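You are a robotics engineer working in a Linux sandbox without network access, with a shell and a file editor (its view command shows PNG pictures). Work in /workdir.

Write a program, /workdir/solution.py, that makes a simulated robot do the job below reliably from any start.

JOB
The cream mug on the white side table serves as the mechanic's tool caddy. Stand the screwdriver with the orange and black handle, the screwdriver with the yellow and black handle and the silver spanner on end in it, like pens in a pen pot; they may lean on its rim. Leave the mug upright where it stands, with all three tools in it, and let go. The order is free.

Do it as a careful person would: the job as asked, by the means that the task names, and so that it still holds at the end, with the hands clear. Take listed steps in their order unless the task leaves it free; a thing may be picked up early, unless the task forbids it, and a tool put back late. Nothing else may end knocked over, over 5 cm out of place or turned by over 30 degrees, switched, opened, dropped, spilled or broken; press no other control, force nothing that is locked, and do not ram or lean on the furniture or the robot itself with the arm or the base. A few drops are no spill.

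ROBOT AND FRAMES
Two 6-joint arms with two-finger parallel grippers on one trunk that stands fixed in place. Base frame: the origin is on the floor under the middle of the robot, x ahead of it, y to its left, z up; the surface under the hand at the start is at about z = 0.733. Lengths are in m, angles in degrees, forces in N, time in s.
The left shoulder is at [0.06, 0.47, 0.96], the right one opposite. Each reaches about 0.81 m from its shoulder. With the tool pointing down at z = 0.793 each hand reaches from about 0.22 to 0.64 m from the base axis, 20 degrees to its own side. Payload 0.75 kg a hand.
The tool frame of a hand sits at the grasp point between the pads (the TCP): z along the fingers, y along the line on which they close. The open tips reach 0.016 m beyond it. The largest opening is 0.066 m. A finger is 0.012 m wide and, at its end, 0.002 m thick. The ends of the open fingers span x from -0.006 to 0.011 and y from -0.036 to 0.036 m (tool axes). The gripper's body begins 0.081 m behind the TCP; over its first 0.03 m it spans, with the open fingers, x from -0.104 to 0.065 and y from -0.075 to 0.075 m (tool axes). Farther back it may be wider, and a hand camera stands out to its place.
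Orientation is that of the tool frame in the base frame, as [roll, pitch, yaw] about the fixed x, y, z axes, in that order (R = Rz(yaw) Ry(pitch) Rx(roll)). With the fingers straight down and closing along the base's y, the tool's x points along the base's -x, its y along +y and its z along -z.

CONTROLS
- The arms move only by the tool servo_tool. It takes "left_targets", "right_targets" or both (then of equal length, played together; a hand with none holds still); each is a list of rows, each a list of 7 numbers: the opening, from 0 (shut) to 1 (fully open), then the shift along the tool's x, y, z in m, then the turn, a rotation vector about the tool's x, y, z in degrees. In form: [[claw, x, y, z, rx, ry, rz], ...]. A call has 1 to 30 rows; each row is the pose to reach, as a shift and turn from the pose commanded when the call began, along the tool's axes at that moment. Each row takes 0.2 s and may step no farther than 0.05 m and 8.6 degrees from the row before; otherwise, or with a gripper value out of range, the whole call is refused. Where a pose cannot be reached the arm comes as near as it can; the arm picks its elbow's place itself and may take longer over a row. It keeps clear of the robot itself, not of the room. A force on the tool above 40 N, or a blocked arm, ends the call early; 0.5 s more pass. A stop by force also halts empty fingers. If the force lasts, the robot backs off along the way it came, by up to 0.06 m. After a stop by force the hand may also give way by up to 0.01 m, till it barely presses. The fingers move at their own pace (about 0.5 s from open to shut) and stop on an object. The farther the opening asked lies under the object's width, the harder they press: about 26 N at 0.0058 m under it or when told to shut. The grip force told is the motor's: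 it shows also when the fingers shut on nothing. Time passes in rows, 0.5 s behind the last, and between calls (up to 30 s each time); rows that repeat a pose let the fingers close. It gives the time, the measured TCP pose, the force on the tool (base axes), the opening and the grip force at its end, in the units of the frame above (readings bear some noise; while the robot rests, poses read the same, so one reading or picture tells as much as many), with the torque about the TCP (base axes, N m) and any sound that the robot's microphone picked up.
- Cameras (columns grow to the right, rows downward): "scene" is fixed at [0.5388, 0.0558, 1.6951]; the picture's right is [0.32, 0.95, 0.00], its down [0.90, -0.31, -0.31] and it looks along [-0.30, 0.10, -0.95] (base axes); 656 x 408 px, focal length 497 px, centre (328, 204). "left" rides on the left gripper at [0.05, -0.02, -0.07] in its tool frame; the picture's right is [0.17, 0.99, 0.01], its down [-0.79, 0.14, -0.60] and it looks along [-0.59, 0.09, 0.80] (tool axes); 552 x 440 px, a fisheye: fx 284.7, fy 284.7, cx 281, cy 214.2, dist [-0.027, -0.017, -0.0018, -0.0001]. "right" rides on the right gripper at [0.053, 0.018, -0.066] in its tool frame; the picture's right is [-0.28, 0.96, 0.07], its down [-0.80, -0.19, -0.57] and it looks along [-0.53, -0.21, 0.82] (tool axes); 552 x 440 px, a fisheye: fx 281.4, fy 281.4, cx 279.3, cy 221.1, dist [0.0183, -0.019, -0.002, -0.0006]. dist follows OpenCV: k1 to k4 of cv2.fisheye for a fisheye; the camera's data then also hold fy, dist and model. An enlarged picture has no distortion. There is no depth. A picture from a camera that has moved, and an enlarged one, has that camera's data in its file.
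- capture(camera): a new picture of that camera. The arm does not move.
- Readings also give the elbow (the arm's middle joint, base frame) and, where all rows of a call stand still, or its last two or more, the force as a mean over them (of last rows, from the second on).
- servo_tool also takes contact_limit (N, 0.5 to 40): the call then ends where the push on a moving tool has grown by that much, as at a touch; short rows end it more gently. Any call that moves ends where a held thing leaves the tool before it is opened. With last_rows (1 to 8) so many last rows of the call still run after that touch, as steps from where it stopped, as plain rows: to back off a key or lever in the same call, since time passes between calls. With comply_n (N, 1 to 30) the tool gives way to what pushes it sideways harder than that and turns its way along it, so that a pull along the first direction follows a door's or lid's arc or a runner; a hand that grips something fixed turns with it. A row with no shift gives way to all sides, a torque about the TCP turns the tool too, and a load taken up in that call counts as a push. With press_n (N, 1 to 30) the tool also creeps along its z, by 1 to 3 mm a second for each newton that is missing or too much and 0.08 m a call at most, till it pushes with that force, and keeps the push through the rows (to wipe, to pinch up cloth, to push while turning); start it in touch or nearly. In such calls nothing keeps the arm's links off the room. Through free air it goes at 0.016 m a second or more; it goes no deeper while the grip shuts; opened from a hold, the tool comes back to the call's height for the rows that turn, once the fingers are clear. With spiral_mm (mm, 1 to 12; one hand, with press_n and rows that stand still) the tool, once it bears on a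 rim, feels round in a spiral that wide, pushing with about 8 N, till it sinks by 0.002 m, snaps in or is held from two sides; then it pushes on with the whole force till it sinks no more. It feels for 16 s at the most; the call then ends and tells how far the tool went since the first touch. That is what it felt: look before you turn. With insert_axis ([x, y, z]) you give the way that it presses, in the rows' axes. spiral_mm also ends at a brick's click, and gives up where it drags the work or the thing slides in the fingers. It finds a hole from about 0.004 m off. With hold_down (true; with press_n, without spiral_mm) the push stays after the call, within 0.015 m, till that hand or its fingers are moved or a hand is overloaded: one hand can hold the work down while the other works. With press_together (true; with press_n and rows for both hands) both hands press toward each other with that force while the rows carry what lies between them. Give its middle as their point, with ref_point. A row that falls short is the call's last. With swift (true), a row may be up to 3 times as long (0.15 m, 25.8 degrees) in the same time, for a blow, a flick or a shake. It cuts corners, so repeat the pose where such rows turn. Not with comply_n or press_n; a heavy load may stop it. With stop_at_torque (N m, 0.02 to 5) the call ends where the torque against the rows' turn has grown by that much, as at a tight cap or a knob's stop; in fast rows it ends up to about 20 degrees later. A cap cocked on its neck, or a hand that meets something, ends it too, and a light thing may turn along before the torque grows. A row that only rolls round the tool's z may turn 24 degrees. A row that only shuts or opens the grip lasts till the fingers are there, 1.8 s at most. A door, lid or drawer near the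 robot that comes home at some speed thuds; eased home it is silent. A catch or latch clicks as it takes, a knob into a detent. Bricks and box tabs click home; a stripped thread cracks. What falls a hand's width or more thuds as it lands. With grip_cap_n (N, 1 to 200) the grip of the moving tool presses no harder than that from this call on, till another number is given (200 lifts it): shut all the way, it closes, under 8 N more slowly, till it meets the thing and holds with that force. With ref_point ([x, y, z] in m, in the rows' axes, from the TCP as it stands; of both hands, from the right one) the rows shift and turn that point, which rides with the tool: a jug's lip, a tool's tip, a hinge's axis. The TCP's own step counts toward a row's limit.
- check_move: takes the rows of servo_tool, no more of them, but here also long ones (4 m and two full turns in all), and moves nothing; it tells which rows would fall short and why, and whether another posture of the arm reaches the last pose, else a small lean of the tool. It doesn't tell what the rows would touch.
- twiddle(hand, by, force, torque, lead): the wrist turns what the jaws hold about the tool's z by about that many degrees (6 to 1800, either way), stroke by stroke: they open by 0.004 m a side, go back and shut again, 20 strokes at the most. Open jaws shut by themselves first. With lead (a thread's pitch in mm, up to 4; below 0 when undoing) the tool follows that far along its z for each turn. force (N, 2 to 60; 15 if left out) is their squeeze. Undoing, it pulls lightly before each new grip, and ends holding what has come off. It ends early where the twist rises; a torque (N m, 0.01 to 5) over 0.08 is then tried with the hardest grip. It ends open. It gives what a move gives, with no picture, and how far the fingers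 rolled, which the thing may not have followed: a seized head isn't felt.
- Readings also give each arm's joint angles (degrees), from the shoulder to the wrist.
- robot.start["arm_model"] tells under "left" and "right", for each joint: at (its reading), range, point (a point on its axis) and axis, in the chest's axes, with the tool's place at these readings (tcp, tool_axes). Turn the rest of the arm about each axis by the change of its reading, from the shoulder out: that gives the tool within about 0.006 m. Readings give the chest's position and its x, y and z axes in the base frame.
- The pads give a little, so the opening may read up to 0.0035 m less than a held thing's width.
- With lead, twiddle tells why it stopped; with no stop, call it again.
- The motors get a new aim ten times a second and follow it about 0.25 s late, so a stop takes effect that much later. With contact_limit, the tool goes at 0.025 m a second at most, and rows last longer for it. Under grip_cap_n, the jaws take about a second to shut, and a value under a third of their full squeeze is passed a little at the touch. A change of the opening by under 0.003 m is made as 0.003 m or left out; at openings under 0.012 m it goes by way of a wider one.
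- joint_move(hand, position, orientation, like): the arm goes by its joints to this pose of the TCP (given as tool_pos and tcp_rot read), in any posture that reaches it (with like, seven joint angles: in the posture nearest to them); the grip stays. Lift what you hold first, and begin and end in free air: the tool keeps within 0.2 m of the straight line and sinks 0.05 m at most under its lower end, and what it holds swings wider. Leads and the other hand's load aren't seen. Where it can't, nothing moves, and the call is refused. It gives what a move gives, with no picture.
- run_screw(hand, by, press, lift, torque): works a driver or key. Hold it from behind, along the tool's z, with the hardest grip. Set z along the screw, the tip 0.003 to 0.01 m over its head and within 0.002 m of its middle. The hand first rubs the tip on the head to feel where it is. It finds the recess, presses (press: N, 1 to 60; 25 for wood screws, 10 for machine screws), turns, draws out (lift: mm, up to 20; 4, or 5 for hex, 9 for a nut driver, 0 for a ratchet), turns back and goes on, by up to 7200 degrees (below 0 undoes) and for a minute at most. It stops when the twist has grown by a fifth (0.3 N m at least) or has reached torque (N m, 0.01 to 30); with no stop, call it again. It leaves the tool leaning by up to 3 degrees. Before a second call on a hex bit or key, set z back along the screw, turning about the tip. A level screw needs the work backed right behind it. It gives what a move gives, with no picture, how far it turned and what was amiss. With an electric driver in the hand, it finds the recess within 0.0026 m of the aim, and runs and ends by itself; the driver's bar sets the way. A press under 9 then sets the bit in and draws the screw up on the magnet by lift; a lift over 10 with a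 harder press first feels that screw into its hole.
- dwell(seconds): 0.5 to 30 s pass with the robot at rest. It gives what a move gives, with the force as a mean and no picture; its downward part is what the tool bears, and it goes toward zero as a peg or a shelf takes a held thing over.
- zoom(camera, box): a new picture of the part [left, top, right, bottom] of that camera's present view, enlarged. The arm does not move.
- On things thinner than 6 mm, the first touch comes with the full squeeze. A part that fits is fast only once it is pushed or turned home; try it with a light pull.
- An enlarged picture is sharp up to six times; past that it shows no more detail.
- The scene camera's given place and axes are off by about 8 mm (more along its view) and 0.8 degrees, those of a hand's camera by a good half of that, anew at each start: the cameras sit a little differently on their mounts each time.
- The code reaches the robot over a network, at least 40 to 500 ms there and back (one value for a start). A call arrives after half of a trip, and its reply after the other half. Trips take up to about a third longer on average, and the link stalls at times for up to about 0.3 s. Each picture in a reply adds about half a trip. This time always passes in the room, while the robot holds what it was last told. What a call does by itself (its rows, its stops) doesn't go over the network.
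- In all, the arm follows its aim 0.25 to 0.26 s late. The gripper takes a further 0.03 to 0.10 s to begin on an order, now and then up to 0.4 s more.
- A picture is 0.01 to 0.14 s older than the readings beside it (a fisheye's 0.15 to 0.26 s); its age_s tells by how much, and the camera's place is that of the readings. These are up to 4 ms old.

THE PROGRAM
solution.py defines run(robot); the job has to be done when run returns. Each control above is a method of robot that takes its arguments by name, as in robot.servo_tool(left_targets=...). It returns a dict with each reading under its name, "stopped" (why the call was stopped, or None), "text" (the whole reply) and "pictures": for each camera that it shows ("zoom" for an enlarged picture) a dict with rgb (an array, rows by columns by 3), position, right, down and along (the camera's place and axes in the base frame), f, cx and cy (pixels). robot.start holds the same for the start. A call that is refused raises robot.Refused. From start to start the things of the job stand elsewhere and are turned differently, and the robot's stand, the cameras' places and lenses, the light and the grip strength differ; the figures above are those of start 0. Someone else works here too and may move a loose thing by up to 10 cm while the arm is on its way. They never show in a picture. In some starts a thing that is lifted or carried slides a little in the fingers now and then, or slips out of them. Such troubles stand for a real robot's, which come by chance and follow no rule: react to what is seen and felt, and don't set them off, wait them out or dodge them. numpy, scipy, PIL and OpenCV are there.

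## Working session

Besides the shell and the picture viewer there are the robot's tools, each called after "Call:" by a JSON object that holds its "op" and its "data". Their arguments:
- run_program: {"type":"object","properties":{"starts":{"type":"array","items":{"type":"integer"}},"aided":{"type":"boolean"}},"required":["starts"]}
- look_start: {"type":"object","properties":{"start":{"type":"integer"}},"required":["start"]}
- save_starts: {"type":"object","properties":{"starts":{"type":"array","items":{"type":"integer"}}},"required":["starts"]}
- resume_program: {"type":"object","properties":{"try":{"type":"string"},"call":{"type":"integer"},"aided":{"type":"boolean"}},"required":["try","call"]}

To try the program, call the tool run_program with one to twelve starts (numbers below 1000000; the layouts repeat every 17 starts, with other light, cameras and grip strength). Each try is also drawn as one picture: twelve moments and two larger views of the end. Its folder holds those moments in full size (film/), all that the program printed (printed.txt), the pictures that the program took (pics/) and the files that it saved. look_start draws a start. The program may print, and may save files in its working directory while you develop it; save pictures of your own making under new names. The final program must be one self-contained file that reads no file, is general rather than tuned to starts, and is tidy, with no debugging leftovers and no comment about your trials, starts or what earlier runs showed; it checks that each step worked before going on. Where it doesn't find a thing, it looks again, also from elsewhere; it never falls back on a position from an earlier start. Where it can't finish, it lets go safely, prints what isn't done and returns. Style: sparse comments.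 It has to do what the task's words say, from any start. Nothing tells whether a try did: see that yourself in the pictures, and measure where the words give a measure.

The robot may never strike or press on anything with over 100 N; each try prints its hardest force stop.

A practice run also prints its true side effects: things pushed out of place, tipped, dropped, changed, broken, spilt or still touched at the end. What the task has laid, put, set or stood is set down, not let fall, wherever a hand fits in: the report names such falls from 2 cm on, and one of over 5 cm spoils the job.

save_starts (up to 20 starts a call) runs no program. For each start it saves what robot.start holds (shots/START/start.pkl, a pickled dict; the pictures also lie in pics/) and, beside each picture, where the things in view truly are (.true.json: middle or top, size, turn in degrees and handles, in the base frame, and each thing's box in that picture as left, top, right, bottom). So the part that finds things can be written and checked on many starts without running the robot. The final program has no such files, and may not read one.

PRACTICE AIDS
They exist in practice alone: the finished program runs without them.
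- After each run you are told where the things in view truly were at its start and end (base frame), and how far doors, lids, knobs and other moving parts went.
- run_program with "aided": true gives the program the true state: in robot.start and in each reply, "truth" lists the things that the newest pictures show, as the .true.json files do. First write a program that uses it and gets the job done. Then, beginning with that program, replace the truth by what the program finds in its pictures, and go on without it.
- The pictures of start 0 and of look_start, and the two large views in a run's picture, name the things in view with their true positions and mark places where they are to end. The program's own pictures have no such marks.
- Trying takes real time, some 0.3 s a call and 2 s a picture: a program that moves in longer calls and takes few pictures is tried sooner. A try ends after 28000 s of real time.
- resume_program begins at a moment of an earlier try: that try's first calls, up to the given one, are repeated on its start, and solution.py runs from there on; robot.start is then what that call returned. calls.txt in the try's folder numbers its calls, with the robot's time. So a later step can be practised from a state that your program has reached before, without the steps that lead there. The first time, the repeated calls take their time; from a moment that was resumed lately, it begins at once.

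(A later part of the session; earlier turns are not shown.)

```bash
cd /workdir && cat src/d_view.py
```

```text
# ---------------------------------------------------------------- pictures

def ramp(x, zero, one):
    return np.clip((x - zero) / (one - zero), 0, 1)


def blur(image, sigma):
    return cv2.GaussianBlur(image, (0, 0), sigma)


def lookup(image, pixels):
    grid = pixels.reshape(-1, pixels.shape[-2], 2).astype(np.float32)
    return cv2.remap(image, grid, None, cv2.INTER_LINEAR).reshape(pixels.shape[:-1] + image.shape[2:])


class View:
    """One picture with its camera, its edges, and its colours relative to the white table."""

    def __init__(self, picture, white=None):
        self.eye, self.moved = np.array(picture["position"], float), np.zeros(3)
        self.axes = Rotation.from_matrix(np.column_stack([picture[k] for k in ("right", "down", "along")])).as_matrix()
        self.focal = np.array([picture["f"], picture.get("fy", picture["f"])])
        self.centre = np.array([picture["cx"], picture["cy"]]) - 0.5
        self.fisheye = picture["dist"] if picture.get("model") == "fisheye" else None
        rgb = blur(picture["rgb"].astype(np.float32), 0.7)
        self.size = np.array(rgb.shape[1::-1])
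        self.white = self.table_colour(rgb) if white is None else white
        self.layers, self.blurred = {}, {}
        self.find_colours(rgb / self.white)
        self.find_edges(rgb / self.white)

    def move(self, shift):
        self.eye, self.moved = self.eye + shift, self.moved + shift

    def bend(self, angle):
        return angle * np.polyval([*self.fisheye[::-1], 1], np.minimum(angle, 1.3) ** 2)

    def project(self, points):
        d = (points - self.eye) @ self.axes
        if self.fisheye is None:
            scale = 1 / np.maximum(d[..., 2], 1e-4)
        else:
            off = np.hypot(d[..., 0], d[..., 1]) + 1e-9
            scale = self.bend(np.arctan2(off, d[..., 2])) / off
        return d[..., :2] * scale[..., None] * self.focal + self.centre

    def rays(self, pixels):
        xy = (pixels - self.centre) / self.focal
        angles = np.linspace(0, 1.3, 200)
        angle = np.arctan(norm(xy)) if self.fisheye is None else np.interp(norm(xy), self.bend(angles), angles)
        return np.concatenate([unit(xy) * np.sin(angle)[..., None], np.cos(angle)[..., None]], -1) @ self.axes.T

    def on_plane(self, pixels, z):
        rays = self.rays(pixels)
        return self.eye + rays * (z - self.eye[2]) / np.minimum(rays[..., 2:], -1e-3)

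    def shows(self, points):
        pixels = self.project(points)
        in_lens = self.fisheye is None or norm((pixels - self.centre) / self.focal) < 0.98
        return np.all((pixels > 2) & (pixels < self.size - 3), -1) & in_lens

    def table_colour(self, rgb):
        pixels = np.mgrid[2:self.size[0]:4, 2:self.size[1]:4].reshape(2, -1).T
        x, y, _ = self.on_plane(pixels, TABLE_GUESS).T
        inside = (x > 0.25) & (x < 0.62) & (np.abs(y) < 0.5)
        colours = rgb[pixels[:, 1], pixels[:, 0]][inside if inside.sum() > 200 else slice(None)]
        low, high = np.percentile(colours.sum(1), [65, 92])
        return np.maximum(np.median(colours[(colours.sum(1) >= low) & (colours.sum(1) <= high)], 0), 1)

    def find_colours(self, rgb):
        red, green, blue = np.moveaxis(rgb, -1, 0)
        light = rgb.max(-1)
        warmth = (red - blue) / (red + 0.08)
        hue = (green - blue) / np.maximum(red - blue, 0.02)
        vivid = ramp(warmth, 0.33, 0.45)
        self.layers.update({
            "yellow screwdriver": vivid * ramp(hue, 0.5, 0.62) * ramp(hue, 1.25, 1.1),
            "orange screwdriver": vivid * ramp(hue, 0.58, 0.46) * ramp(hue, 0.03, 0.12),
            "cream": ramp(warmth, 0.05, 0.11) * ramp(warmth, 0.45, 0.35) * ramp(light, 0.2, 0.3),
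            "dark": ramp(light, 0.55, 0.42) * (1 - vivid),
            "table": ramp(light, 0.55, 0.75) * ramp(np.abs(warmth), 0.13, 0.07),
            "light": light})

    def find_edges(self, rgb):
        red, green, blue = np.moveaxis(np.log(rgb + 0.15), -1, 0)
        planes = np.dstack([(red + green + blue) / 3, 2 * blur(red - green, 1), 2 * blur(blue - (red + green) / 2, 1)])
        gx, gy = cv2.Scharr(planes, -1, 1, 0) / 32, cv2.Scharr(planes, -1, 0, 1) / 32
        a, b = (gx * gx - gy * gy).sum(-1), 2 * (gx * gy).sum(-1)
        strength, angle = np.hypot(a, b) ** 0.5, np.arctan2(b, a) / 2
        self.normals = np.dstack([np.cos(angle), np.sin(angle)])
        dx, dy = np.moveaxis(self.normals * strength[..., None] * 10000, -1, 0).astype(np.int16)
        crisp = cv2.morphologyEx(strength, cv2.MORPH_TOPHAT, np.ones((7, 7)))
        self.edges = (cv2.Canny(dx, dy, 100, 180, L2gradient=True) > 0) * ramp(crisp, 0.005, 0.035)
        brighter = np.sign(gx[..., 0] * self.normals[..., 0] + gy[..., 0] * self.normals[..., 1])
        self.layers["edge"] = np.dstack([np.cos(2 * angle), np.sin(2 * angle)]) * self.edges[..., None]
        self.layers["step"] = self.normals * (self.edges * brighter)[..., None]
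        self.layers["busy"] = self.edges

    def sample(self, layer, pixels, sigma):
        if (layer, sigma) not in self.blurred:
            gain = 2.5 * sigma if layer in ("edge", "step", "busy") else 1
            self.blurred[layer, sigma] = gain * blur(self.layers[layer].astype(np.float32), sigma)
        return lookup(self.blurred[layer, sigma], pixels)

    def sigma(self, points, slack):
        """The blur in pixels that forgives slack metres at these points."""
        pixels = slack * self.focal[0] / norm(points.reshape(-1, 3).mean(0) - self.eye)
        return float(1.5 ** np.clip(np.round(np.log(pixels) / np.log(1.5)), 0, 6))

    def colour_at(self, layer, points, slack):
        return self.sample(layer, self.project(points), self.sigma(points, slack))

    def edge_at(self, points, tangents, slack, signed=False):
        """How well an edge runs along each tangent; if signed, it must be darker to its left."""
        pixels = self.project(points)
        tx, ty = np.moveaxis(unit(self.project(points + 2e-4 * tangents) - pixels), -1, 0)
        a, b = np.moveaxis(self.sample("step" if signed else "edge", pixels, self.sigma(points, slack)), -1, 0)
        match = b * tx - a * ty if signed else a * (ty * ty - tx * tx) - 2 * b * tx * ty
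        return np.tanh(1.3 * np.maximum(match, 0))

    def edge_seeds(self, z):
        """Places and bearings, on the plane at z, of the edges near the table top."""
        near_table = blur(self.layers["table"].astype(np.float32), 12) > 0.3
        rows, columns = np.nonzero((self.edges > 0.5) & near_table)
        pixels = np.c_[columns, rows].astype(float)
        points = self.on_plane(pixels, z)
        bearings = bearing(self.on_plane(pixels + self.normals[rows, columns][:, ::-1] * [1, -1], z) - points)
        keep = np.flatnonzero((points[:, 0] > 0.1) & (points[:, 0] < 0.8) & (np.abs(points[:, 1]) < 0.8))
        keep = keep[::len(keep) // 3000 + 1]
        return points[keep], bearings[keep]


def driver_match(view, tool, slack):
    """How well a screwdriver's outline and colours fit the picture, from 0 to 1."""
    s = np.r_[0.0004, 0.001, 0.002, 0.004, 0.007, np.linspace(0.012, 0.078, 9), 0.085, 0.09, 0.095, 0.098, 0.1005,
              np.linspace(0.135, 0.198, 7)]
    radius = DRIVER.radius(s)
    slope = (DRIVER.radius(s + 4e-4) - DRIVER.radius(s - 4e-4)) / 8e-4
    axis, sight = tool.axis[..., None, :], (view.eye - tool.end)[..., None, :]
    ahead = (sight * axis).sum(-1)
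    facing = sight - ahead[..., None] * axis
    away, facing = norm(facing), unit(facing)
    across = np.cross(axis, facing)
    cos = (radius + slope * (ahead - s)) / away
    on_outline = np.abs(cos) < 1
    cos = np.clip(cos, -1, 1)[..., None]
    outline = 0
    for side in (1, -1):
        radial = cos * facing + side * np.sqrt(1 - cos ** 2) * across
        points = tool.along(s) + radius[:, None] * radial
        tangents = unit(np.cross(radial - slope[:, None] * axis, view.eye - points))
        outline = outline + (view.edge_at(points, tangents, slack) * on_outline).sum(-1)
    outline = outline / (2 * np.maximum(on_outline.sum(-1), 10))

    def skin(layer, stations):
        middle, r = tool.along(stations), DRIVER.radius(stations)[:, None]
        points = np.concatenate([middle + r * (0.8 * facing + side * across) for side in (0.55, -0.55)], -2)
        return view.colour_at(layer, points, slack).mean(-1)

    colours = (skin(tool.name, [0.004, 0.009, 0.015]) + skin("dark", [0.026, 0.04, 0.058, 0.074])
               + skin(tool.name, [0.087, 0.092, 0.097])) / 3
    point = view.edge_at(tool.along([0.204]), across, slack) + view.colour_at("dark", tool.along([0.197]), slack)
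    return 0.5 * outline + 0.42 * colours + 0.04 * point[..., 0]


def arc(middle, radius, degrees):
    return middle + radius * heading(np.array(degrees)), heading(np.array(degrees) + 90)


def stroke(a, b, count):
    return np.linspace(a, b, count + 2)[1:-1], np.tile(unit(np.subtract(b, a)), (count, 1))


def drawing(parts):
    """Points and tangents of arcs and strokes."""
    return np.array([np.vstack(column) for column in zip(*parts)])


HEAD, RING = np.array([0.0145, 0, 0.0005]), np.array([0.163, 0, 0.0042])
SPANNER_BODY = drawing([arc(RING - 0.001 * UP, 0.0105, range(-100, 101, 40)),
                        arc(HEAD, 0.0146, [55, 75, 95, 115, -55, -75, -95, -115]),
                        arc(HEAD + 0.0015 * UP, 0.0146, [160, 180, 200]),
                        *[stroke([0.04, y * 0.0069, 0], [0.152, y * 0.0059, 0], 9) for y in (1, -1)],
                        *[stroke([0.026, y * 0.0097, 0], [0.044, y * 0.0069, 0], 2) for y in (1, -1)]])
SPANNER_HOLE = drawing([arc(RING, 0.0072, range(0, 360, 36))])
SPANNER_JAW = drawing([stroke([-0.013, y * 0.0067, 0.002], [0.002, y * 0.0067, 0.002], 3) for y in (1, -1)]
                      + [stroke([0.002, y * 0.0067, 0.002], [0.0057, 0, 0.002], 1) for y in (1, -1)]) @ turn(UP, -15)
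SPANNER_JAW[0] += HEAD
FINGERS = drawing([stroke(*(np.array(ends) * [1, y, 1])[::y], count) for y in (1, -1) for *ends, count in (
    ([0.0138, 0.0499, -0.014], [0.0079, 0.0363, 0.016], 8), ([0.0079, 0.0335, 0.016], [-0.0017, 0.0335, 0.016], 4),
    ([-0.0017, 0.0335, 0.016], [-0.0163, 0.0375, -0.024], 8))])


def spanner_match(view, tool, slack, on_table):
    """How well the spanner's edges fit, on either face; on the table there must be none just outside them."""
    def placed(points):
        return tool.end[..., None, :] + points @ np.swapaxes(tool.axes, -1, -2)

    def edges(part, signed=False):
        return view.edge_at(placed(part[0]), part[1] @ np.swapaxes(tool.axes, -1, -2), slack, signed).mean(-1)

    jaw = np.maximum(edges(SPANNER_JAW), edges(SPANNER_JAW * [1, -1, 1]))
    hole = (edges(SPANNER_HOLE) + edges(SPANNER_HOLE, on_table)) / 2
    shank = tool.along(np.linspace(0.025, 0.15, 8))
    painted = sum(view.colour_at(name, shank, slack).mean(-1) for name in KINDS if KINDS[name] is DRIVER)
    match = 0.65 * edges(SPANNER_BODY) + 0.2 * hole + 0.15 * jaw - 0.5 * painted
    if not on_table:
        return match
    gap = 0.002 + 2 * slack + 2 * norm(tool.tip - view.eye).mean() / view.focal[0]
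    s = np.linspace(0.005, 0.165, 9)
    around = [np.c_[s, y * (SPANNER.radius(s) + gap), 0 * s] for y in (1, -1)]
    around += [[x, y, 0] for x in (-gap, SPANNER.length + 2 * gap + 0.004) for y in (-0.008, 0, 0.008)]
    return match - 0.5 * view.colour_at("busy", placed(np.vstack(around)), slack).mean(-1)


def tool_match(view, tool, slack, on_table):
    return driver_match(view, tool, slack) if tool.kind is DRIVER else spanner_match(view, tool, slack, on_table)


RIM = heading(np.arange(0, 360, 10))


def rim_marks(view, mug, slack):
    """For each place round the rim: does the picture show a cream rim with the shaded inside next to it?"""
    top = mug[..., None, :] + (MUG_HEIGHT - 0.001) * UP
    step = view.edge_at(top + MUG_INNER * RIM, np.cross(UP, RIM), slack, signed=True)
    cream = np.minimum(view.colour_at("cream", top + (MUG_INNER - 0.003) * RIM, slack),
                       view.colour_at("cream", top + (MUG_INNER + 0.0015) * RIM, slack) + 0.4)
    return step * cream


def search(match, guesses, steps, slacks, rivals=3):
    """Climb match(x, slack) from the best distinct guesses; returns the best x and its match."""
    rng = np.random.default_rng(0)
    steps = np.array(steps, float)
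    if not len(guesses):
        return np.zeros(len(steps)), 0.0
    values = np.concatenate([match(part, slacks[0]) for part in np.array_split(guesses, len(guesses) // 1500 + 1)])
    means = []
    for _ in range(rivals):
        means.append(guesses[values.argmax()])
        values[norm((guesses - means[-1]) / steps) < 4] = -1
    means = np.array(means)
    spread = np.tile(np.diag(steps), (rivals, 1, 1))
    for slack in np.repeat(slacks, 4):
        x = means[:, None] + rng.standard_normal((rivals, 100, spread.shape[1])) @ spread
        x += 0.04 * steps * rng.standard_normal(x.shape)
        best = np.take_along_axis(x, np.argsort(-match(x, slack))[:, :15, None], 1)
        spread = 1.2 * (best - means[:, None]) / np.sqrt(15)
        means = best.mean(1)
    values = match(means, slacks[-1])
    return means[values.argmax()], float(values.max())


def scatter(reach, count):
    return np.random.default_rng(0).uniform(-1, 1, (count, len(reach))) * reach


def camera_error(view, p, R):
    """How far a hand's camera is from its given place, in the tool's axes, judged by the open fingers."""
    def match(x, slack):
        return view.edge_at(p + (FINGERS[0] - x[..., None, :]) @ R.T, FINGERS[1] @ R.T, slack, signed=True).mean(-1)

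    return search(match, scatter(np.full(3, 0.018), 3000), [0.002] * 3, [0.002, 0.001, 0.0005])


def find_mug(view, table):
    def match(x, slack):
        return rim_marks(view, x, slack).mean(-1) - (20 * (x[..., 2] - table)) ** 2

    points, bearings = view.edge_seeds(table + MUG_HEIGHT)
    guesses = np.vstack([points + MUG_INNER * heading(bearings + side) - MUG_HEIGHT * UP for side in (90, -90)])
    return search(match, guesses, [0.003, 0.003, 0.003], [0.003, 0.001])


def find_lying(view, name, table):
    def tool(x):
        return flat_tool(name, x[..., :2], x[..., 2], x[..., 3:])

    def match(x, slack):
        t = tool(x)
        beside = np.concatenate([t.along([0.02, 0.06, 0.1, 0.14]) + side * t.axes[..., None, :, 1]
                                 for side in (0.03, -0.03)], -2)
        on_table = view.colour_at("table", beside, slack).mean(-1)
        return tool_match(view, t, slack, True) * ramp(on_table, -0.3, 0.7) - (5 * (x[..., 3] - table)) ** 2

    kind = KINDS[name]
    station = 0.045 if kind is DRIVER else 0.09
    points, bearings = view.edge_seeds(table + kind.axis_height)
    guesses = []
    for flip, side in itertools.product((0, 180), (90, -90)):
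        middle = points + kind.radius(station) * heading(bearings + side) + (kind.length / 2 - station) * heading(bearings + flip)
        guesses.append(np.c_[middle[:, :2], bearings + flip, np.full(len(points), table)])
    x, value = search(match, np.vstack(guesses), [0.004, 0.004, 4, 0.004], [0.003, 0.0015, 0.001], 5)
    return tool(x), value


def find_standing(view, name, mug):
    """Fit a tool with its tip on the mug's floor; x[:2] is the tip's place and x[2:] where it passes the rim."""
    def tool(x):
        foot, rest = x[..., :2] @ [X, Y] + MUG_FLOOR * UP, x[..., 2:] @ [X, Y] + MUG_HEIGHT * UP
        return leaning_tool(name, mug + foot, mug + rest)

    def match(x, slack):
        foot, rest = x[..., :2], x[..., 2:]
        outside = np.maximum(np.maximum(norm(foot), norm(rest)) - MUG_INNER, 0)
        value = tool_match(view, tool(x), slack, False) - 30 * outside
        if KINDS[name] is DRIVER:
            return value
        # The spanner is faint in the mug: it must also lean on the rim and cover it there.
        out = heading(bearing(rest)[..., None] + [-5, 0, 5])
        rim = view.edge_at(mug + MUG_HEIGHT * UP + MUG_INNER * out, np.cross(UP, out), 0.0015, signed=True).mean(-1)
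        upright = np.maximum(0.031 - norm(rest), 0) + np.maximum(0.05 - norm(rest - foot), 0)
        return value - 0.3 * rim - 30 * upright

    x, value = search(match, scatter(np.full(4, MUG_INNER), 12000), [0.004, 0.004, 0.002, 0.002], [0.003, 0.0015, 0.0008], 5)
    return tool(x), value


def refit_tool(view, guess, about, reach, stiffness, on_table):
    """Fit a tool within reach (as in Tool.varied) of a guess; stiffness is what each full departure costs."""
    def match(x, slack):
        return tool_match(view, guess.varied(x, about), slack, on_table) - (x / reach) ** 2 @ stiffness

    steps = np.minimum(reach, [0.005, 0.003, 0.005, 2.5, 3])
    x, value = search(match, scatter(reach, 4500), steps, [0.003, 0.0015, 0.0007, 0.0007])
    tool = guess.varied(x, about)
    return tool, value / max(view.shows(tool.balls()[0]).mean(), 0.55)


def find_handle(view, mug):
    """The way the mug's handle points, or None."""
    out = heading(np.arange(0, 360, 4))[:, None]
    across = np.cross(UP, out)
    crest = mug + np.array([0.046, 0.053, 0.06, 0.067])[:, None] * out + 0.076 * UP
    sides = sum(view.edge_at(crest + side * across, out, 0.0015) for side in (0.006, -0.006)) / 2
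    beside = sum(view.colour_at("cream", crest + side * across, 0.0015) for side in (0.014, -0.014)) / 2
    match = (view.colour_at("cream", crest, 0.0015) * (sides + 1 - beside) / 2).mean(1)
    return out[match.argmax(), 0] if match.max() > 0.25 else None


def mug_match(view, rim, up, slack):
    """How well a mug seen from close above fits, by its rim and its floor; rim is the rim's middle."""
    rim, up = rim[..., None, :], up[..., None, :]
    around = unit(np.cross(up, RIM))
    out = np.cross(around, up)

    def off_axis(points, depth):
        rays, centre = points - view.eye, rim - depth * up - view.eye
        return norm(rays * ((centre * up).sum(-1) / (rays * up).sum(-1))[..., None] - centre)

    lip = view.colour_at("cream", rim + (MUG_INNER + 0.001) * out, slack)
    inner = view.edge_at(rim + MUG_INNER * out - 0.001 * up, around, slack, signed=True)
    outer = view.edge_at(rim + MUG_RADIUS * out - 0.002 * up, around, slack)
    beyond, floor = rim + (MUG_RADIUS + 0.004) * out, rim - MUG_DEPTH * up + (MUG_INNER - 0.0015) * out
    past_wall = np.minimum(off_axis(beyond, MUG_HEIGHT), off_axis(beyond, MUG_HEIGHT / 3)) > MUG_RADIUS
    wrong = (view.colour_at("cream", beyond, slack) * past_wall
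             + view.colour_at("table", rim + (MUG_INNER - 0.002) * out, slack))
    bottom = (view.edge_at(floor, around, slack, signed=True) * view.colour_at("cream", floor + 0.004 * out, slack)
              * (off_axis(floor, 0) < MUG_INNER - 0.002))
    return (lip * (0.4 * inner + 0.3 * outer) + 0.4 * bottom - 0.3 * wrong).mean(-1)


class MugFix:
    """The rim's middle, and the tilt that the hand's camera sees in the mug, which is the hand's own error."""

    def __init__(self, mug):
        self.state = np.r_[mug + MUG_HEIGHT * UP, 0, 0]
        self.doubt = np.array([0.018, 0.018, 0.01, 4, 4])

    @staticmethod
    def tilt(state):
        return turn(X, state[..., 3]) @ turn(Y, state[..., 4])

    def look(self, view, tcp):
        def match(x, slack):
            tilt = self.tilt(x)
            state = np.concatenate([tcp + apply(np.swapaxes(tilt, -1, -2), x[..., :3] - tcp), x[..., 3:]], -1)
            return mug_match(view, x[..., :3], tilt[..., 2], slack) - 0.005 * norm((state - self.state) / self.doubt) ** 2

        x = np.r_[tcp + self.tilt(self.state) @ (self.state[:3] - tcp), self.state[3:]]
        for reach in (self.doubt * [3.5, 3.5, 2, 0.5, 0.5], [0, 0, 0, 10, 10]):
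            x, value = search(match, x + scatter(np.array(reach), 2500), [0.003, 0.003, 0.005, 2, 2], [0.002, 0.001, 0.0007])
        if value > 0.15:
            self.state = np.r_[tcp + self.tilt(x).T @ (x[:3] - tcp), x[3:]]
            self.doubt = np.array([0.007, 0.007, 0.006, 1.5, 1.5])
        return value

    def pose(self, way, held, above_rim):
        return self.state[:3] - MUG_HEIGHT * UP + way.tcp(held, above_rim), self.tilt(self.state) @ way.R
```

```bash
cd /workdir && cat src/e_plan.py dev/wrap.py dev/show.py tmp/v.py dev/build.sh
```

```text
# ---------------------------------------------------------------- plans

LOOKS = (0.11, 0.02, -0.04)


@dataclass
class Grasp:
    """A pose of the hand in a lying tool's axes, with the fingertips on the table. May be a batch."""
    station: np.ndarray
    p: np.ndarray
    R: np.ndarray
    back: np.ndarray
    cost: np.ndarray
    direct: np.ndarray

    def __getitem__(self, i):
        return Grasp(*(part[i] for part in vars(self).values()))

    def pose(self, tool, above=0.0):
        return tool.end + apply(tool.axes, self.p + above * self.back), tool.axes @ self.R


def list_grasps(kind, stations, rolls):
    """The direct ones suit the mug: the tip will hang down, in sight of the hand's camera."""
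    pitches, swings = (11, 4, 17, 23, 32, 42, -3, -13, -24, -35), (0, 180, 20, -20, 160, 200)
    station, pitch, roll, swing = np.transpose(list(itertools.product(stations, pitches, rolls, swings)))
    R = turn(X, roll) @ turn(Y, -pitch) @ turn(UP, swing) @ FINGERS_DOWN
    depth = ((R @ fingertips(kind.opening).T)[:, 2].min(1) + kind.axis_height) / -R[:, 2, 2]
    cost = ((pitch - 11) / 30) ** 2 + (roll / max(rolls) * 2) ** 2 + 0.5 * (swing > 90) + 2 * (swing % 180 != 0)
    direct = (swing == 0) & (station == stations[0]) & (pitch > 0) & (pitch < 25) & (np.abs(roll) < 0.7 * max(rolls))
    return Grasp(station, station[:, None] * X + depth[:, None] * R[..., 2], R, turn(X, roll)[..., 2],
                 cost + 25 * np.abs(station - stations[0]), direct)


GRASPS = {DRIVER: list_grasps(DRIVER, (0.047, 0.063, 0.03, 0.087), (0, 8, -8, 16, -16, 23, -23, 30, -30)),
          SPANNER: list_grasps(SPANNER, (0.055, 0.08, 0.105, 0.13), (0, 4, -4, 8, -8))}
DIRECT = {kind: grasps[grasps.direct] for kind, grasps in GRASPS.items()}


def shortfall(value, enough, least):
    """0 from enough upward, rising to 1 at least, and infinite below that."""
    return np.where(value < least, np.inf, np.maximum((enough - value) / (enough - least), 0) ** 2)


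def grasp_cost(world, hand, tool, grasp):
    """What each grasp of a lying tool costs; infinite where the hand cannot get there."""
    q = np.stack([inverse(hand, *grasp.pose(tool, above)) for above in (0, 0.04, 0.08)], -2)
    cost = grasp.cost + 2 * shortfall(joint_margin(q).min(-1), 14, 0)
    cost = np.where(np.ptp(q, axis=-2).max(-1) < 1, cost, np.inf)
    able = np.isfinite(cost)
    to_fixed, to_all = (world.clearance(hand, q[able], tool.kind.opening, skip=skip, on_table=True).min(-1)
                        for skip in (list(world.lying), [tool.name]))
    cost[able] += np.where(to_fixed > 0.005, 3 * (np.maximum(0.03 - to_all, 0) / 0.023) ** 2, np.inf)
    return cost


def best_grasp(world, hand, tool, grasps):
    cost = grasp_cost(world, hand, tool, grasps)
    return grasps[world.choose(cost)], cost.min()


def plan_place(world, hand, tool, grasp, taker):
    """A free place on the table where hand can lay the tool and taker can best pick it up, and its cost."""
    x, y, yaw = np.mgrid[0.23:0.58:0.03, -0.3:0.56:0.035, -180:180:15].reshape(3, -1)
    places = flat_tool(tool.name, np.c_[x, y, 0 * x] + (tool.kind.length / 2 - 0.05) * heading(yaw), yaw, world.height)
    cost = 3 * shortfall(world.room_for(places), 0.065, 0.03) + grasp_cost(world, hand, places, grasp)
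    places, cost = places[np.isfinite(cost)], cost[np.isfinite(cost)]
    if not len(cost):
        return None, np.inf
    swing = inverse(hand, *grasp.pose(places)) - inverse(hand, *grasp.pose(tool))
    later = grasp_cost(world, taker, places[:, None], DIRECT[tool.kind]).min(1)
    nearer = 6 + 10 * norm(places.at(0.05)[:, :2] - [0.34, 0.2 * SIDE[taker]])
    cost += np.minimum(later, nearer) + 0.1 * np.abs(swing).max(1) + norm(places.at(0.1) - tool.at(0.1))
    return places[world.choose(cost)], cost.min()


def plan_relay(world, tool, taker):
    """The cost, hand and grasp for moving a tool to a better place."""
    options = []
    for hand in HANDS:
        grasps = GRASPS[tool.kind]
        cost = grasp_cost(world, hand, tool, grasps)
        for camera_side in (grasps.R[:, 0, 0] < 0, grasps.R[:, 0, 0] > 0):
            i = world.choose(np.where(camera_side, cost, np.inf))
            if camera_side[i] and np.isfinite(cost[i]):
                options.append((cost[i] + plan_place(world, hand, tool, grasps[i], taker)[1], hand, grasps[i]))
    return min(options, key=lambda o: o[0], default=(np.inf, None, None))


@dataclass
class Insertion:
    """A way into the mug: the hand's axes, the way the tool leans, and how far it passes the middle."""
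    R: np.ndarray
    lean: np.ndarray
    aside: np.ndarray

    def tip(self, above_rim):
        """The tip's place, from the mug's base."""
        sunk = np.clip((LOOKS[1] - above_rim) / (LOOKS[1] + MUG_DEPTH), 0, 1)
        return self.aside - (0.002 + 0.019 * sunk) * self.lean + (MUG_HEIGHT + above_rim) * UP

    def tcp(self, held, above_rim):
        return self.tip(above_rim) - apply(self.R, held.tip)

    def outcome(self, name, mug):
        rest = (MUG_INNER - KINDS[name].radius(0.095)) * self.lean + MUG_HEIGHT * UP
        return leaning_tool(name, mug + self.aside - 0.03 * self.lean + MUG_FLOOR * UP, mug + self.aside + rest)


def frame(first, second):
    second = unit(second - (second * first).sum(-1, keepdims=True) * first)
    return np.stack([first, second, np.cross(first, second)], -1)


def plan_insertion(world, hand, held):
    """The best way into the mug for a tool held like this, and its cost."""
    sways = range(-90, 91, 15) if held.kind is DRIVER else range(-45, 46, 15)
    azimuth, sway, aside = np.transpose(list(itertools.product(range(-180, 180, 10), sways, (0, 0.009, -0.009))))
    lean, tilt = heading(azimuth + sway), np.radians(held.kind.lean)
    R = frame(-np.cos(tilt) * UP - np.sin(tilt) * lean, heading(azimuth)) @ frame(held.axis, UP).T
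    ways = Insertion(R, lean, aside[:, None] * np.cross(UP, lean))

    p = np.stack([world.mug + ways.tcp(held, above) for above in (*LOOKS, -0.065, -MUG_DEPTH)], 1)
    p = np.concatenate([p, p[:, -1:] - 0.06 * R[:, None, :, 2]], 1)
    q = inverse(hand, p, R[:, None])
    cost = 3 * shortfall(joint_margin(q).min(1), 22, 3) + np.where(np.ptp(q, axis=1).max(1) < 1.2, 0, np.inf)
    cost += 3 * shortfall(world.clearance(hand, q, 0.05, skip=["mug", *world.standing]).min(1), 0.06, 0.02)
    cost += 12 * shortfall(world.clearance(hand, q, 0.05, skip=["mug"]).min(1), 0.03, -0.01)
    centres, radii = held.carried_to(p[:, :-1], R[:, None]).balls(40)
    for other in world.standing.values():
        cost += 4 * shortfall((other.distance(centres) - radii).min((1, 2)), 0.008, -0.04)
    cost += 0.6 * (sway / max(sways)) ** 2 + 20 * np.abs(aside)
    for other in world.lying.values():
        if other.name != held.name:
            cost += 3 * shortfall(norm((world.mug + 0.075 * lean - other.at(0.05))[:, :2]), 0.16, 0)
    i = world.choose(cost)
    return Insertion(R[i], lean[i], ways.aside[i]), cost.min()


def plan_step(world, tool, relays):
    """The hand and grasp for a lying tool, and the hand that it is first to be laid ready for, if any."""
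    usual = tool.seen_from(*DIRECT[tool.kind][0].pose(tool))
    into_mug = {hand: plan_insertion(world, hand, usual)[1] for hand in HANDS}
    grasps = {hand: best_grasp(world, hand, tool, DIRECT[tool.kind]) for hand in HANDS}
    taker = min(HANDS, key=lambda hand: into_mug[hand] + min(grasps[hand][1], 1.5 + 2 * relays))
    if not np.isfinite(into_mug[taker]):
        return None
    grasp, cost = grasps[taker]
    if cost > 2 + 2 * relays:
        relay_cost, hand, relay_grasp = plan_relay(world, tool, taker)
        if relay_cost < cost:
            return hand, relay_grasp, taker
    return (taker, grasp, None) if np.isfinite(cost) else None


def plan_hover(world, hand, tool, grasp):
    """Joint angles above a grasp from which the hand's camera sees the whole tool, if there is room for that."""
    p, R = grasp.pose(tool, 0.08)
    shift = (tool.seen_from(p, R).at(tool.kind.length / 2)[0] + 0.04) * R[:, 0] * [1, 1, 0]
    part, rise = np.transpose(list(itertools.product((1, 0.5, 0), np.arange(0, 0.13, 0.02))))
    q = inverse(hand, p + part[:, None] * shift + rise[:, None] * UP, R)
    room = np.minimum(world.clearance(hand, q, FULL_OPENING, skip=[tool.name]), 0.04)
    able = (joint_margin(q) > -3) & (np.abs(q - inverse(hand, p, R)).max(1) < 1)
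    return q[np.where(able, room + 0.01 * part - 0.05 * rise, -1).argmax()]


def plan_sighting(world, arm, p, R, further):
    """Joint angles near a pose above the mug at which the camera sees the mug between the fingers."""
    slit = R @ np.cross(UP, arm.camera + 0.01 * X)
    sideways = unit(R[:, 1] * [1, 1, 0])
    shift = slit @ (world.mug + MUG_HEIGHT * UP - p - R @ arm.camera) / (slit @ sideways) + further
    q = inverse(arm.hand, p + np.linspace(shift, 0, 8)[:, None] * sideways, R)
    return q[np.minimum(joint_margin(q), 3).argmax()]




# ======== development instrumentation
import pickle,time,inspect,traceback,functools
np.set_printoptions(precision=4,suppress=True,linewidth=200)
LOG=open('log.txt','w');REC=[];ST={'clock':0,'truth':None,'job':None,'F':None}
def log(*a): print('%6.1f'%ST['clock'],*a,file=LOG,flush=True)
def mm(v): return np.round(np.asarray(v)*1000,1)
def where():
    return '/'.join(f.function for f in inspect.stack(0)[::-1] if f.function in vars(Job) and f.function not in('work','advance','view','attempt','outlooks','close_in','sight_mug'))
def show_truth(T):
    mug=[t for t in T if t['name']=='rod pot']
    if not mug: return
    m=np.array(mug[0]['top']);o='      TRUE mug %s'%mm(m)
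    for t in T:
        if t['name'] in('rod pot','mug'): continue
        c=np.array(t['centre'])
        if norm(c[:2]-m[:2])<0.16 and c[2]>m[2]+0.025:
            if 'screw' in t['name']: d=unit(c-np.array(t['handles'][0]));L=0.102
            else: d=-(heading(t['yaw'])*abs(np.cos(np.radians(t['tilt'])))+UP*np.sin(np.radians(t['tilt'])));L=0.087
            o+=' | %s tip %s lean %.0f to %.0f'%(t['name'][:3],mm(c+L*d-m-(L>0.1)*0.01*np.cos(np.radians(t['tilt']))*UP).round().astype(int),np.degrees(np.arccos(-d[2])),bearing(-d))
    log(o)
class Proxy:
    def __init__(s,r): s._r=r;s.start=r.start;s.Refused=r.Refused
    def __getattr__(s,k):
        f=getattr(s._r,k)
        def g(**kw):
            try: r=f(**kw)
            except s.Refused as e: log('REFUSED',k,e);raise
            if r.get('clock') is not None: ST['clock']=r['clock']
            T=r.pop('truth',None)
            if k in('capture','zoom'):
                job=ST['job'];arm=job.arms.get(kw['camera']);pic=dict(next(iter(r['pictures'].values())))
                pic['rgb']=cv2.imencode('.png',pic['rgb'])[1]
                REC.append(dict(i=len(REC),tag=where(),kind=k,cam=kw['camera'],pic=pic,truth=T,clock=ST['clock'],white=job.whites.get(kw['camera']),
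                    arm=arm and dict(p=arm.p,R=arm.R,q=arm.q,width=arm.width,held=arm.held and (arm.held.name,arm.held.end,arm.held.axes)),
                    mug=job.world.mug,standing={n:(t.end,t.axes) for n,t in job.world.standing.items()},fits=[]))
                log('  pic',len(REC)-1,REC[-1]['tag'],k,kw['camera'])
                if T and k=='capture' and 'pick' not in REC[-1]['tag']: show_truth(T)
            else:
                ST['F']=r
                if r.get('stopped'): log('  STOP',k,r['stopped'][:150])
            return r
        return g
def patch(owner,name,after=None,before=None):
    f=owner[name] if isinstance(owner,dict) else getattr(owner,name)
    def g(*a,**k):
        if before: before(*a,**k)
        r=f(*a,**k)
        if after: after(r,*a,**k)
        return r
    if isinstance(owner,dict): owner[name]=g
    else: setattr(owner,name,g)
def desc(g):
    z=g.R[:,2];return 's%.3f %s pitch %.0f roll %.0f sw %.0f'%(g.station,'A' if g.R[0,0]<0 else 'B',np.degrees(np.arcsin(z[0])),np.degrees(np.arctan2(z[1],-z[2])),np.degrees(np.arcsin(g.R[0,1])))
def a_line(r,arm,p,R=None,**k): log('  line',arm.hand,mm(p),'err',mm(arm.p-p),'q',np.degrees(arm.q).round().astype(int),'F',ST['F'][arm.hand+'_wrist_force'],'w',arm.width)
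patch(Arm,'line',a_line)
patch(Arm,'grip',lambda r,arm,*a,**k:log('  grip',a,arm.width,'z',mm(arm.p[2])))
patch(Job,'travel',lambda r,job,arm,q,*a,**k:log('  travel',arm.hand,np.degrees(q).round().astype(int),'err',mm(arm.p-forward(arm.hand,q)[0]),'w',arm.width))
def a_refit(r,view,guess,about,*a,**k):
    t,v=r[:2];REC[-1]['fits'].append(('tool',t.name,t.end,t.axes,v,guess.end,guess.axes));A=REC[-1]['arm']
    h=t.seen_from(A['p'],A['R']) if A else t
    log('    fit %s %.2f'%(t.name[:6],v),'moved',mm((t.at(about)-guess.at(about))@guess.axes),'hand',mm(h.at(about)),'tip',mm(h.tip))
patch(globals(),'refit_tool',a_refit)
def a_lying(r,view,name,*a): t,v=r;REC[-1-(REC[-1]['kind']=='zoom')]['fits'].append(('tool',t.name,t.end,t.axes,v,None,None));log('    lying %s %.2f'%(name[:6],v),mm(t.at(t.kind.length/2)),'%.0f'%bearing(t.axis))
patch(globals(),'find_lying',a_lying)
patch(globals(),'find_mug',lambda r,*a,**k:(REC[-1]['fits'].append(('mug',r[0],r[1],None)),log('    mug %.2f'%r[1],mm(r[0]))))
patch(globals(),'find_handle',lambda r,*a:log('    handle',r is not None and round(bearing(r))))
def a_look(v,fix,view,tcp):
    x=np.r_[tcp+fix.tilt(fix.state)@(fix.state[:3]-tcp),fix.state[3:]];REC[-1]['fits'].append(('mug2',x,v,ST['old'],fix.state));log('    rim %.2f'%v,'change',mm(fix.state[:3]-ST['old'][:3]),'rim',mm(fix.state[:3]),'tilt',fix.state[3:].round(1))
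patch(Job,'view',lambda v,*a,**k:REC[-1].update(moved=v.moved,white=v.white))
patch(Job,'close_up',lambda v,*a,**k:REC[-1].update(moved=v.moved,white=v.white))
def a_stand(r,view,name,*a): t,v=r;REC[-1]['fits'].append(('tool',t.name,t.end,t.axes,v,None,None)) if v>t.kind.sure_match else 0;log('    standing %s %.2f'%(name[:6],v),'lean %.0f to %.0f'%(np.degrees(np.arccos(-t.axis[2])),bearing(-t.axis)))
patch(globals(),'find_standing',a_stand)
def peek(arm,*a,**k):
    if where().startswith('insert') and ST.get('aided'): ST['job'].view(arm.hand)
patch(Arm,'grip',before=peek)
patch(World,'correct',lambda r,w,s:log('  correct',mm(s)))
patch(Arm,'press',lambda r,arm,*a:log('  press moved',mm(arm.p-ST['p0']),'F',ST['F'][arm.hand+'_wrist_force'],'z',mm(arm.p[2])),lambda arm,*a:ST.update(p0=arm.p))
patch(MugFix,'look',a_look,lambda fix,*a:ST.update(old=fix.state))
patch(Job,'pick',before=lambda job,arm,t,g:log('PICK',arm.hand,t.name,desc(g)))
patch(Job,'lay_down',before=lambda job,arm,*a:log('LAY',arm.hand))
patch(Job,'insert',before=lambda job,arm,*a:log('INSERT',arm.hand))
patch(Job,'survey',before=lambda job,*a:log('SURVEY'))
patch(globals(),'plan_insertion',lambda r,w,h,*a:'insert' in where() and log('  way cost %.1f az %.0f lean %.0f'%(r[1],bearing(r[0].R[:,2]),bearing(r[0].lean)),'entry tip',mm(r[0].tip(0.02)-0.007*UP),'seated tip',mm(r[0].tip(-MUG_DEPTH)-0.007*UP)))
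patch(Setback,'__init__',before=lambda s,*a:log('SETBACK',*a,where()))
patch(Job,'__init__',lambda r,job,*a:ST.update(job=job))
run0=run
def run(robot):
    t0=time.time();ST['aided']=robot.start.pop('truth',None) is not None
    try: run0(Proxy(robot))
    except BaseException: log(traceback.format_exc());raise
    finally: pickle.dump(REC,open('log.pkl','wb'));log('real',round(time.time()-t0))
exec(open('/workdir/dev/common.py').read())
def load(run):
    R=pickle.load(open(f'/workdir/runs/{run}/log.pkl','rb'))
    return R
def pic_of(r):
    p=dict(r['pic']);p['rgb']=cv2.imdecode(p['rgb'],1);p['position']=np.array(p['position'])+r.get('moved',0);return p
def render(r,plain=False):
    p=pic_of(r);v=View(p,r['white']);im=p['rgb'].copy()
    for f in ([] if plain else r['fits']):
        if f[0]=='tool': draw_tool(im,v,Tool(f[1],f[2],f[3]),(0,255,0),2)
        elif f[0]=='mug2':
            Q=MugFix.tilt(f[1]);dots(im,v,f[1][:3]+MUG_INNER*RIM@Q.T,(255,0,255),2);dots(im,v,f[1][:3]+(0.0335*RIM-MUG_DEPTH*UP)@Q.T,(0,255,255),2)
        else: draw_mug(im,v,f[1],(255,0,255),2)
    return im
if __name__=='__main__':
    ims=[]
    for run in sys.argv[1].split(','):
        R=load(run);sel=sys.argv[2].split(',')
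        for r in R:
            if str(r['i']) in sel or r['tag'] in sel or any('-' in s and s[0].isdigit() and int(s.split('-')[0])<=r['i']<=int(s.split('-')[1]) for s in sel):
                if r['fits'] or len(sys.argv)>4: ims.append((f"{run[9:]}:{r['i']} "+' '.join('%.2f'%(f[4] if f[0]=='tool' else f[2]) for f in r['fits']),render(r)))
    cols=int(sys.argv[3]);w=min(1800//cols,660);montage(ims,cols,'/workdir/tmp/a.png',w=w,h=int(w*0.8))
exec(open('/workdir/dev/ana.py').read())
ims=[]
for a in sys.argv[2:]:
    run,i=a.split(':');r=load(run)[int(i)];ims.append((a,render(r,plain=sys.argv[1]=='p')))
montage(ims,min(4,len(ims)),'/workdir/tmp/a.png',w=450,h=450 if ims[0][1].shape[0]==552 else 360)
#!/bin/bash
cd /workdir
python - "$1" <<'P'
import glob,sys
s='\n\n\n'.join(open(f).read().strip() for f in sorted(glob.glob('src/*.py')))+'\n'
if sys.argv[1]!='final': s+=open('dev/wrap.py').read()
open('solution.py','w').write(s);compile(s,'solution.py','exec');print(len(s.splitlines()),'lines')
P
```

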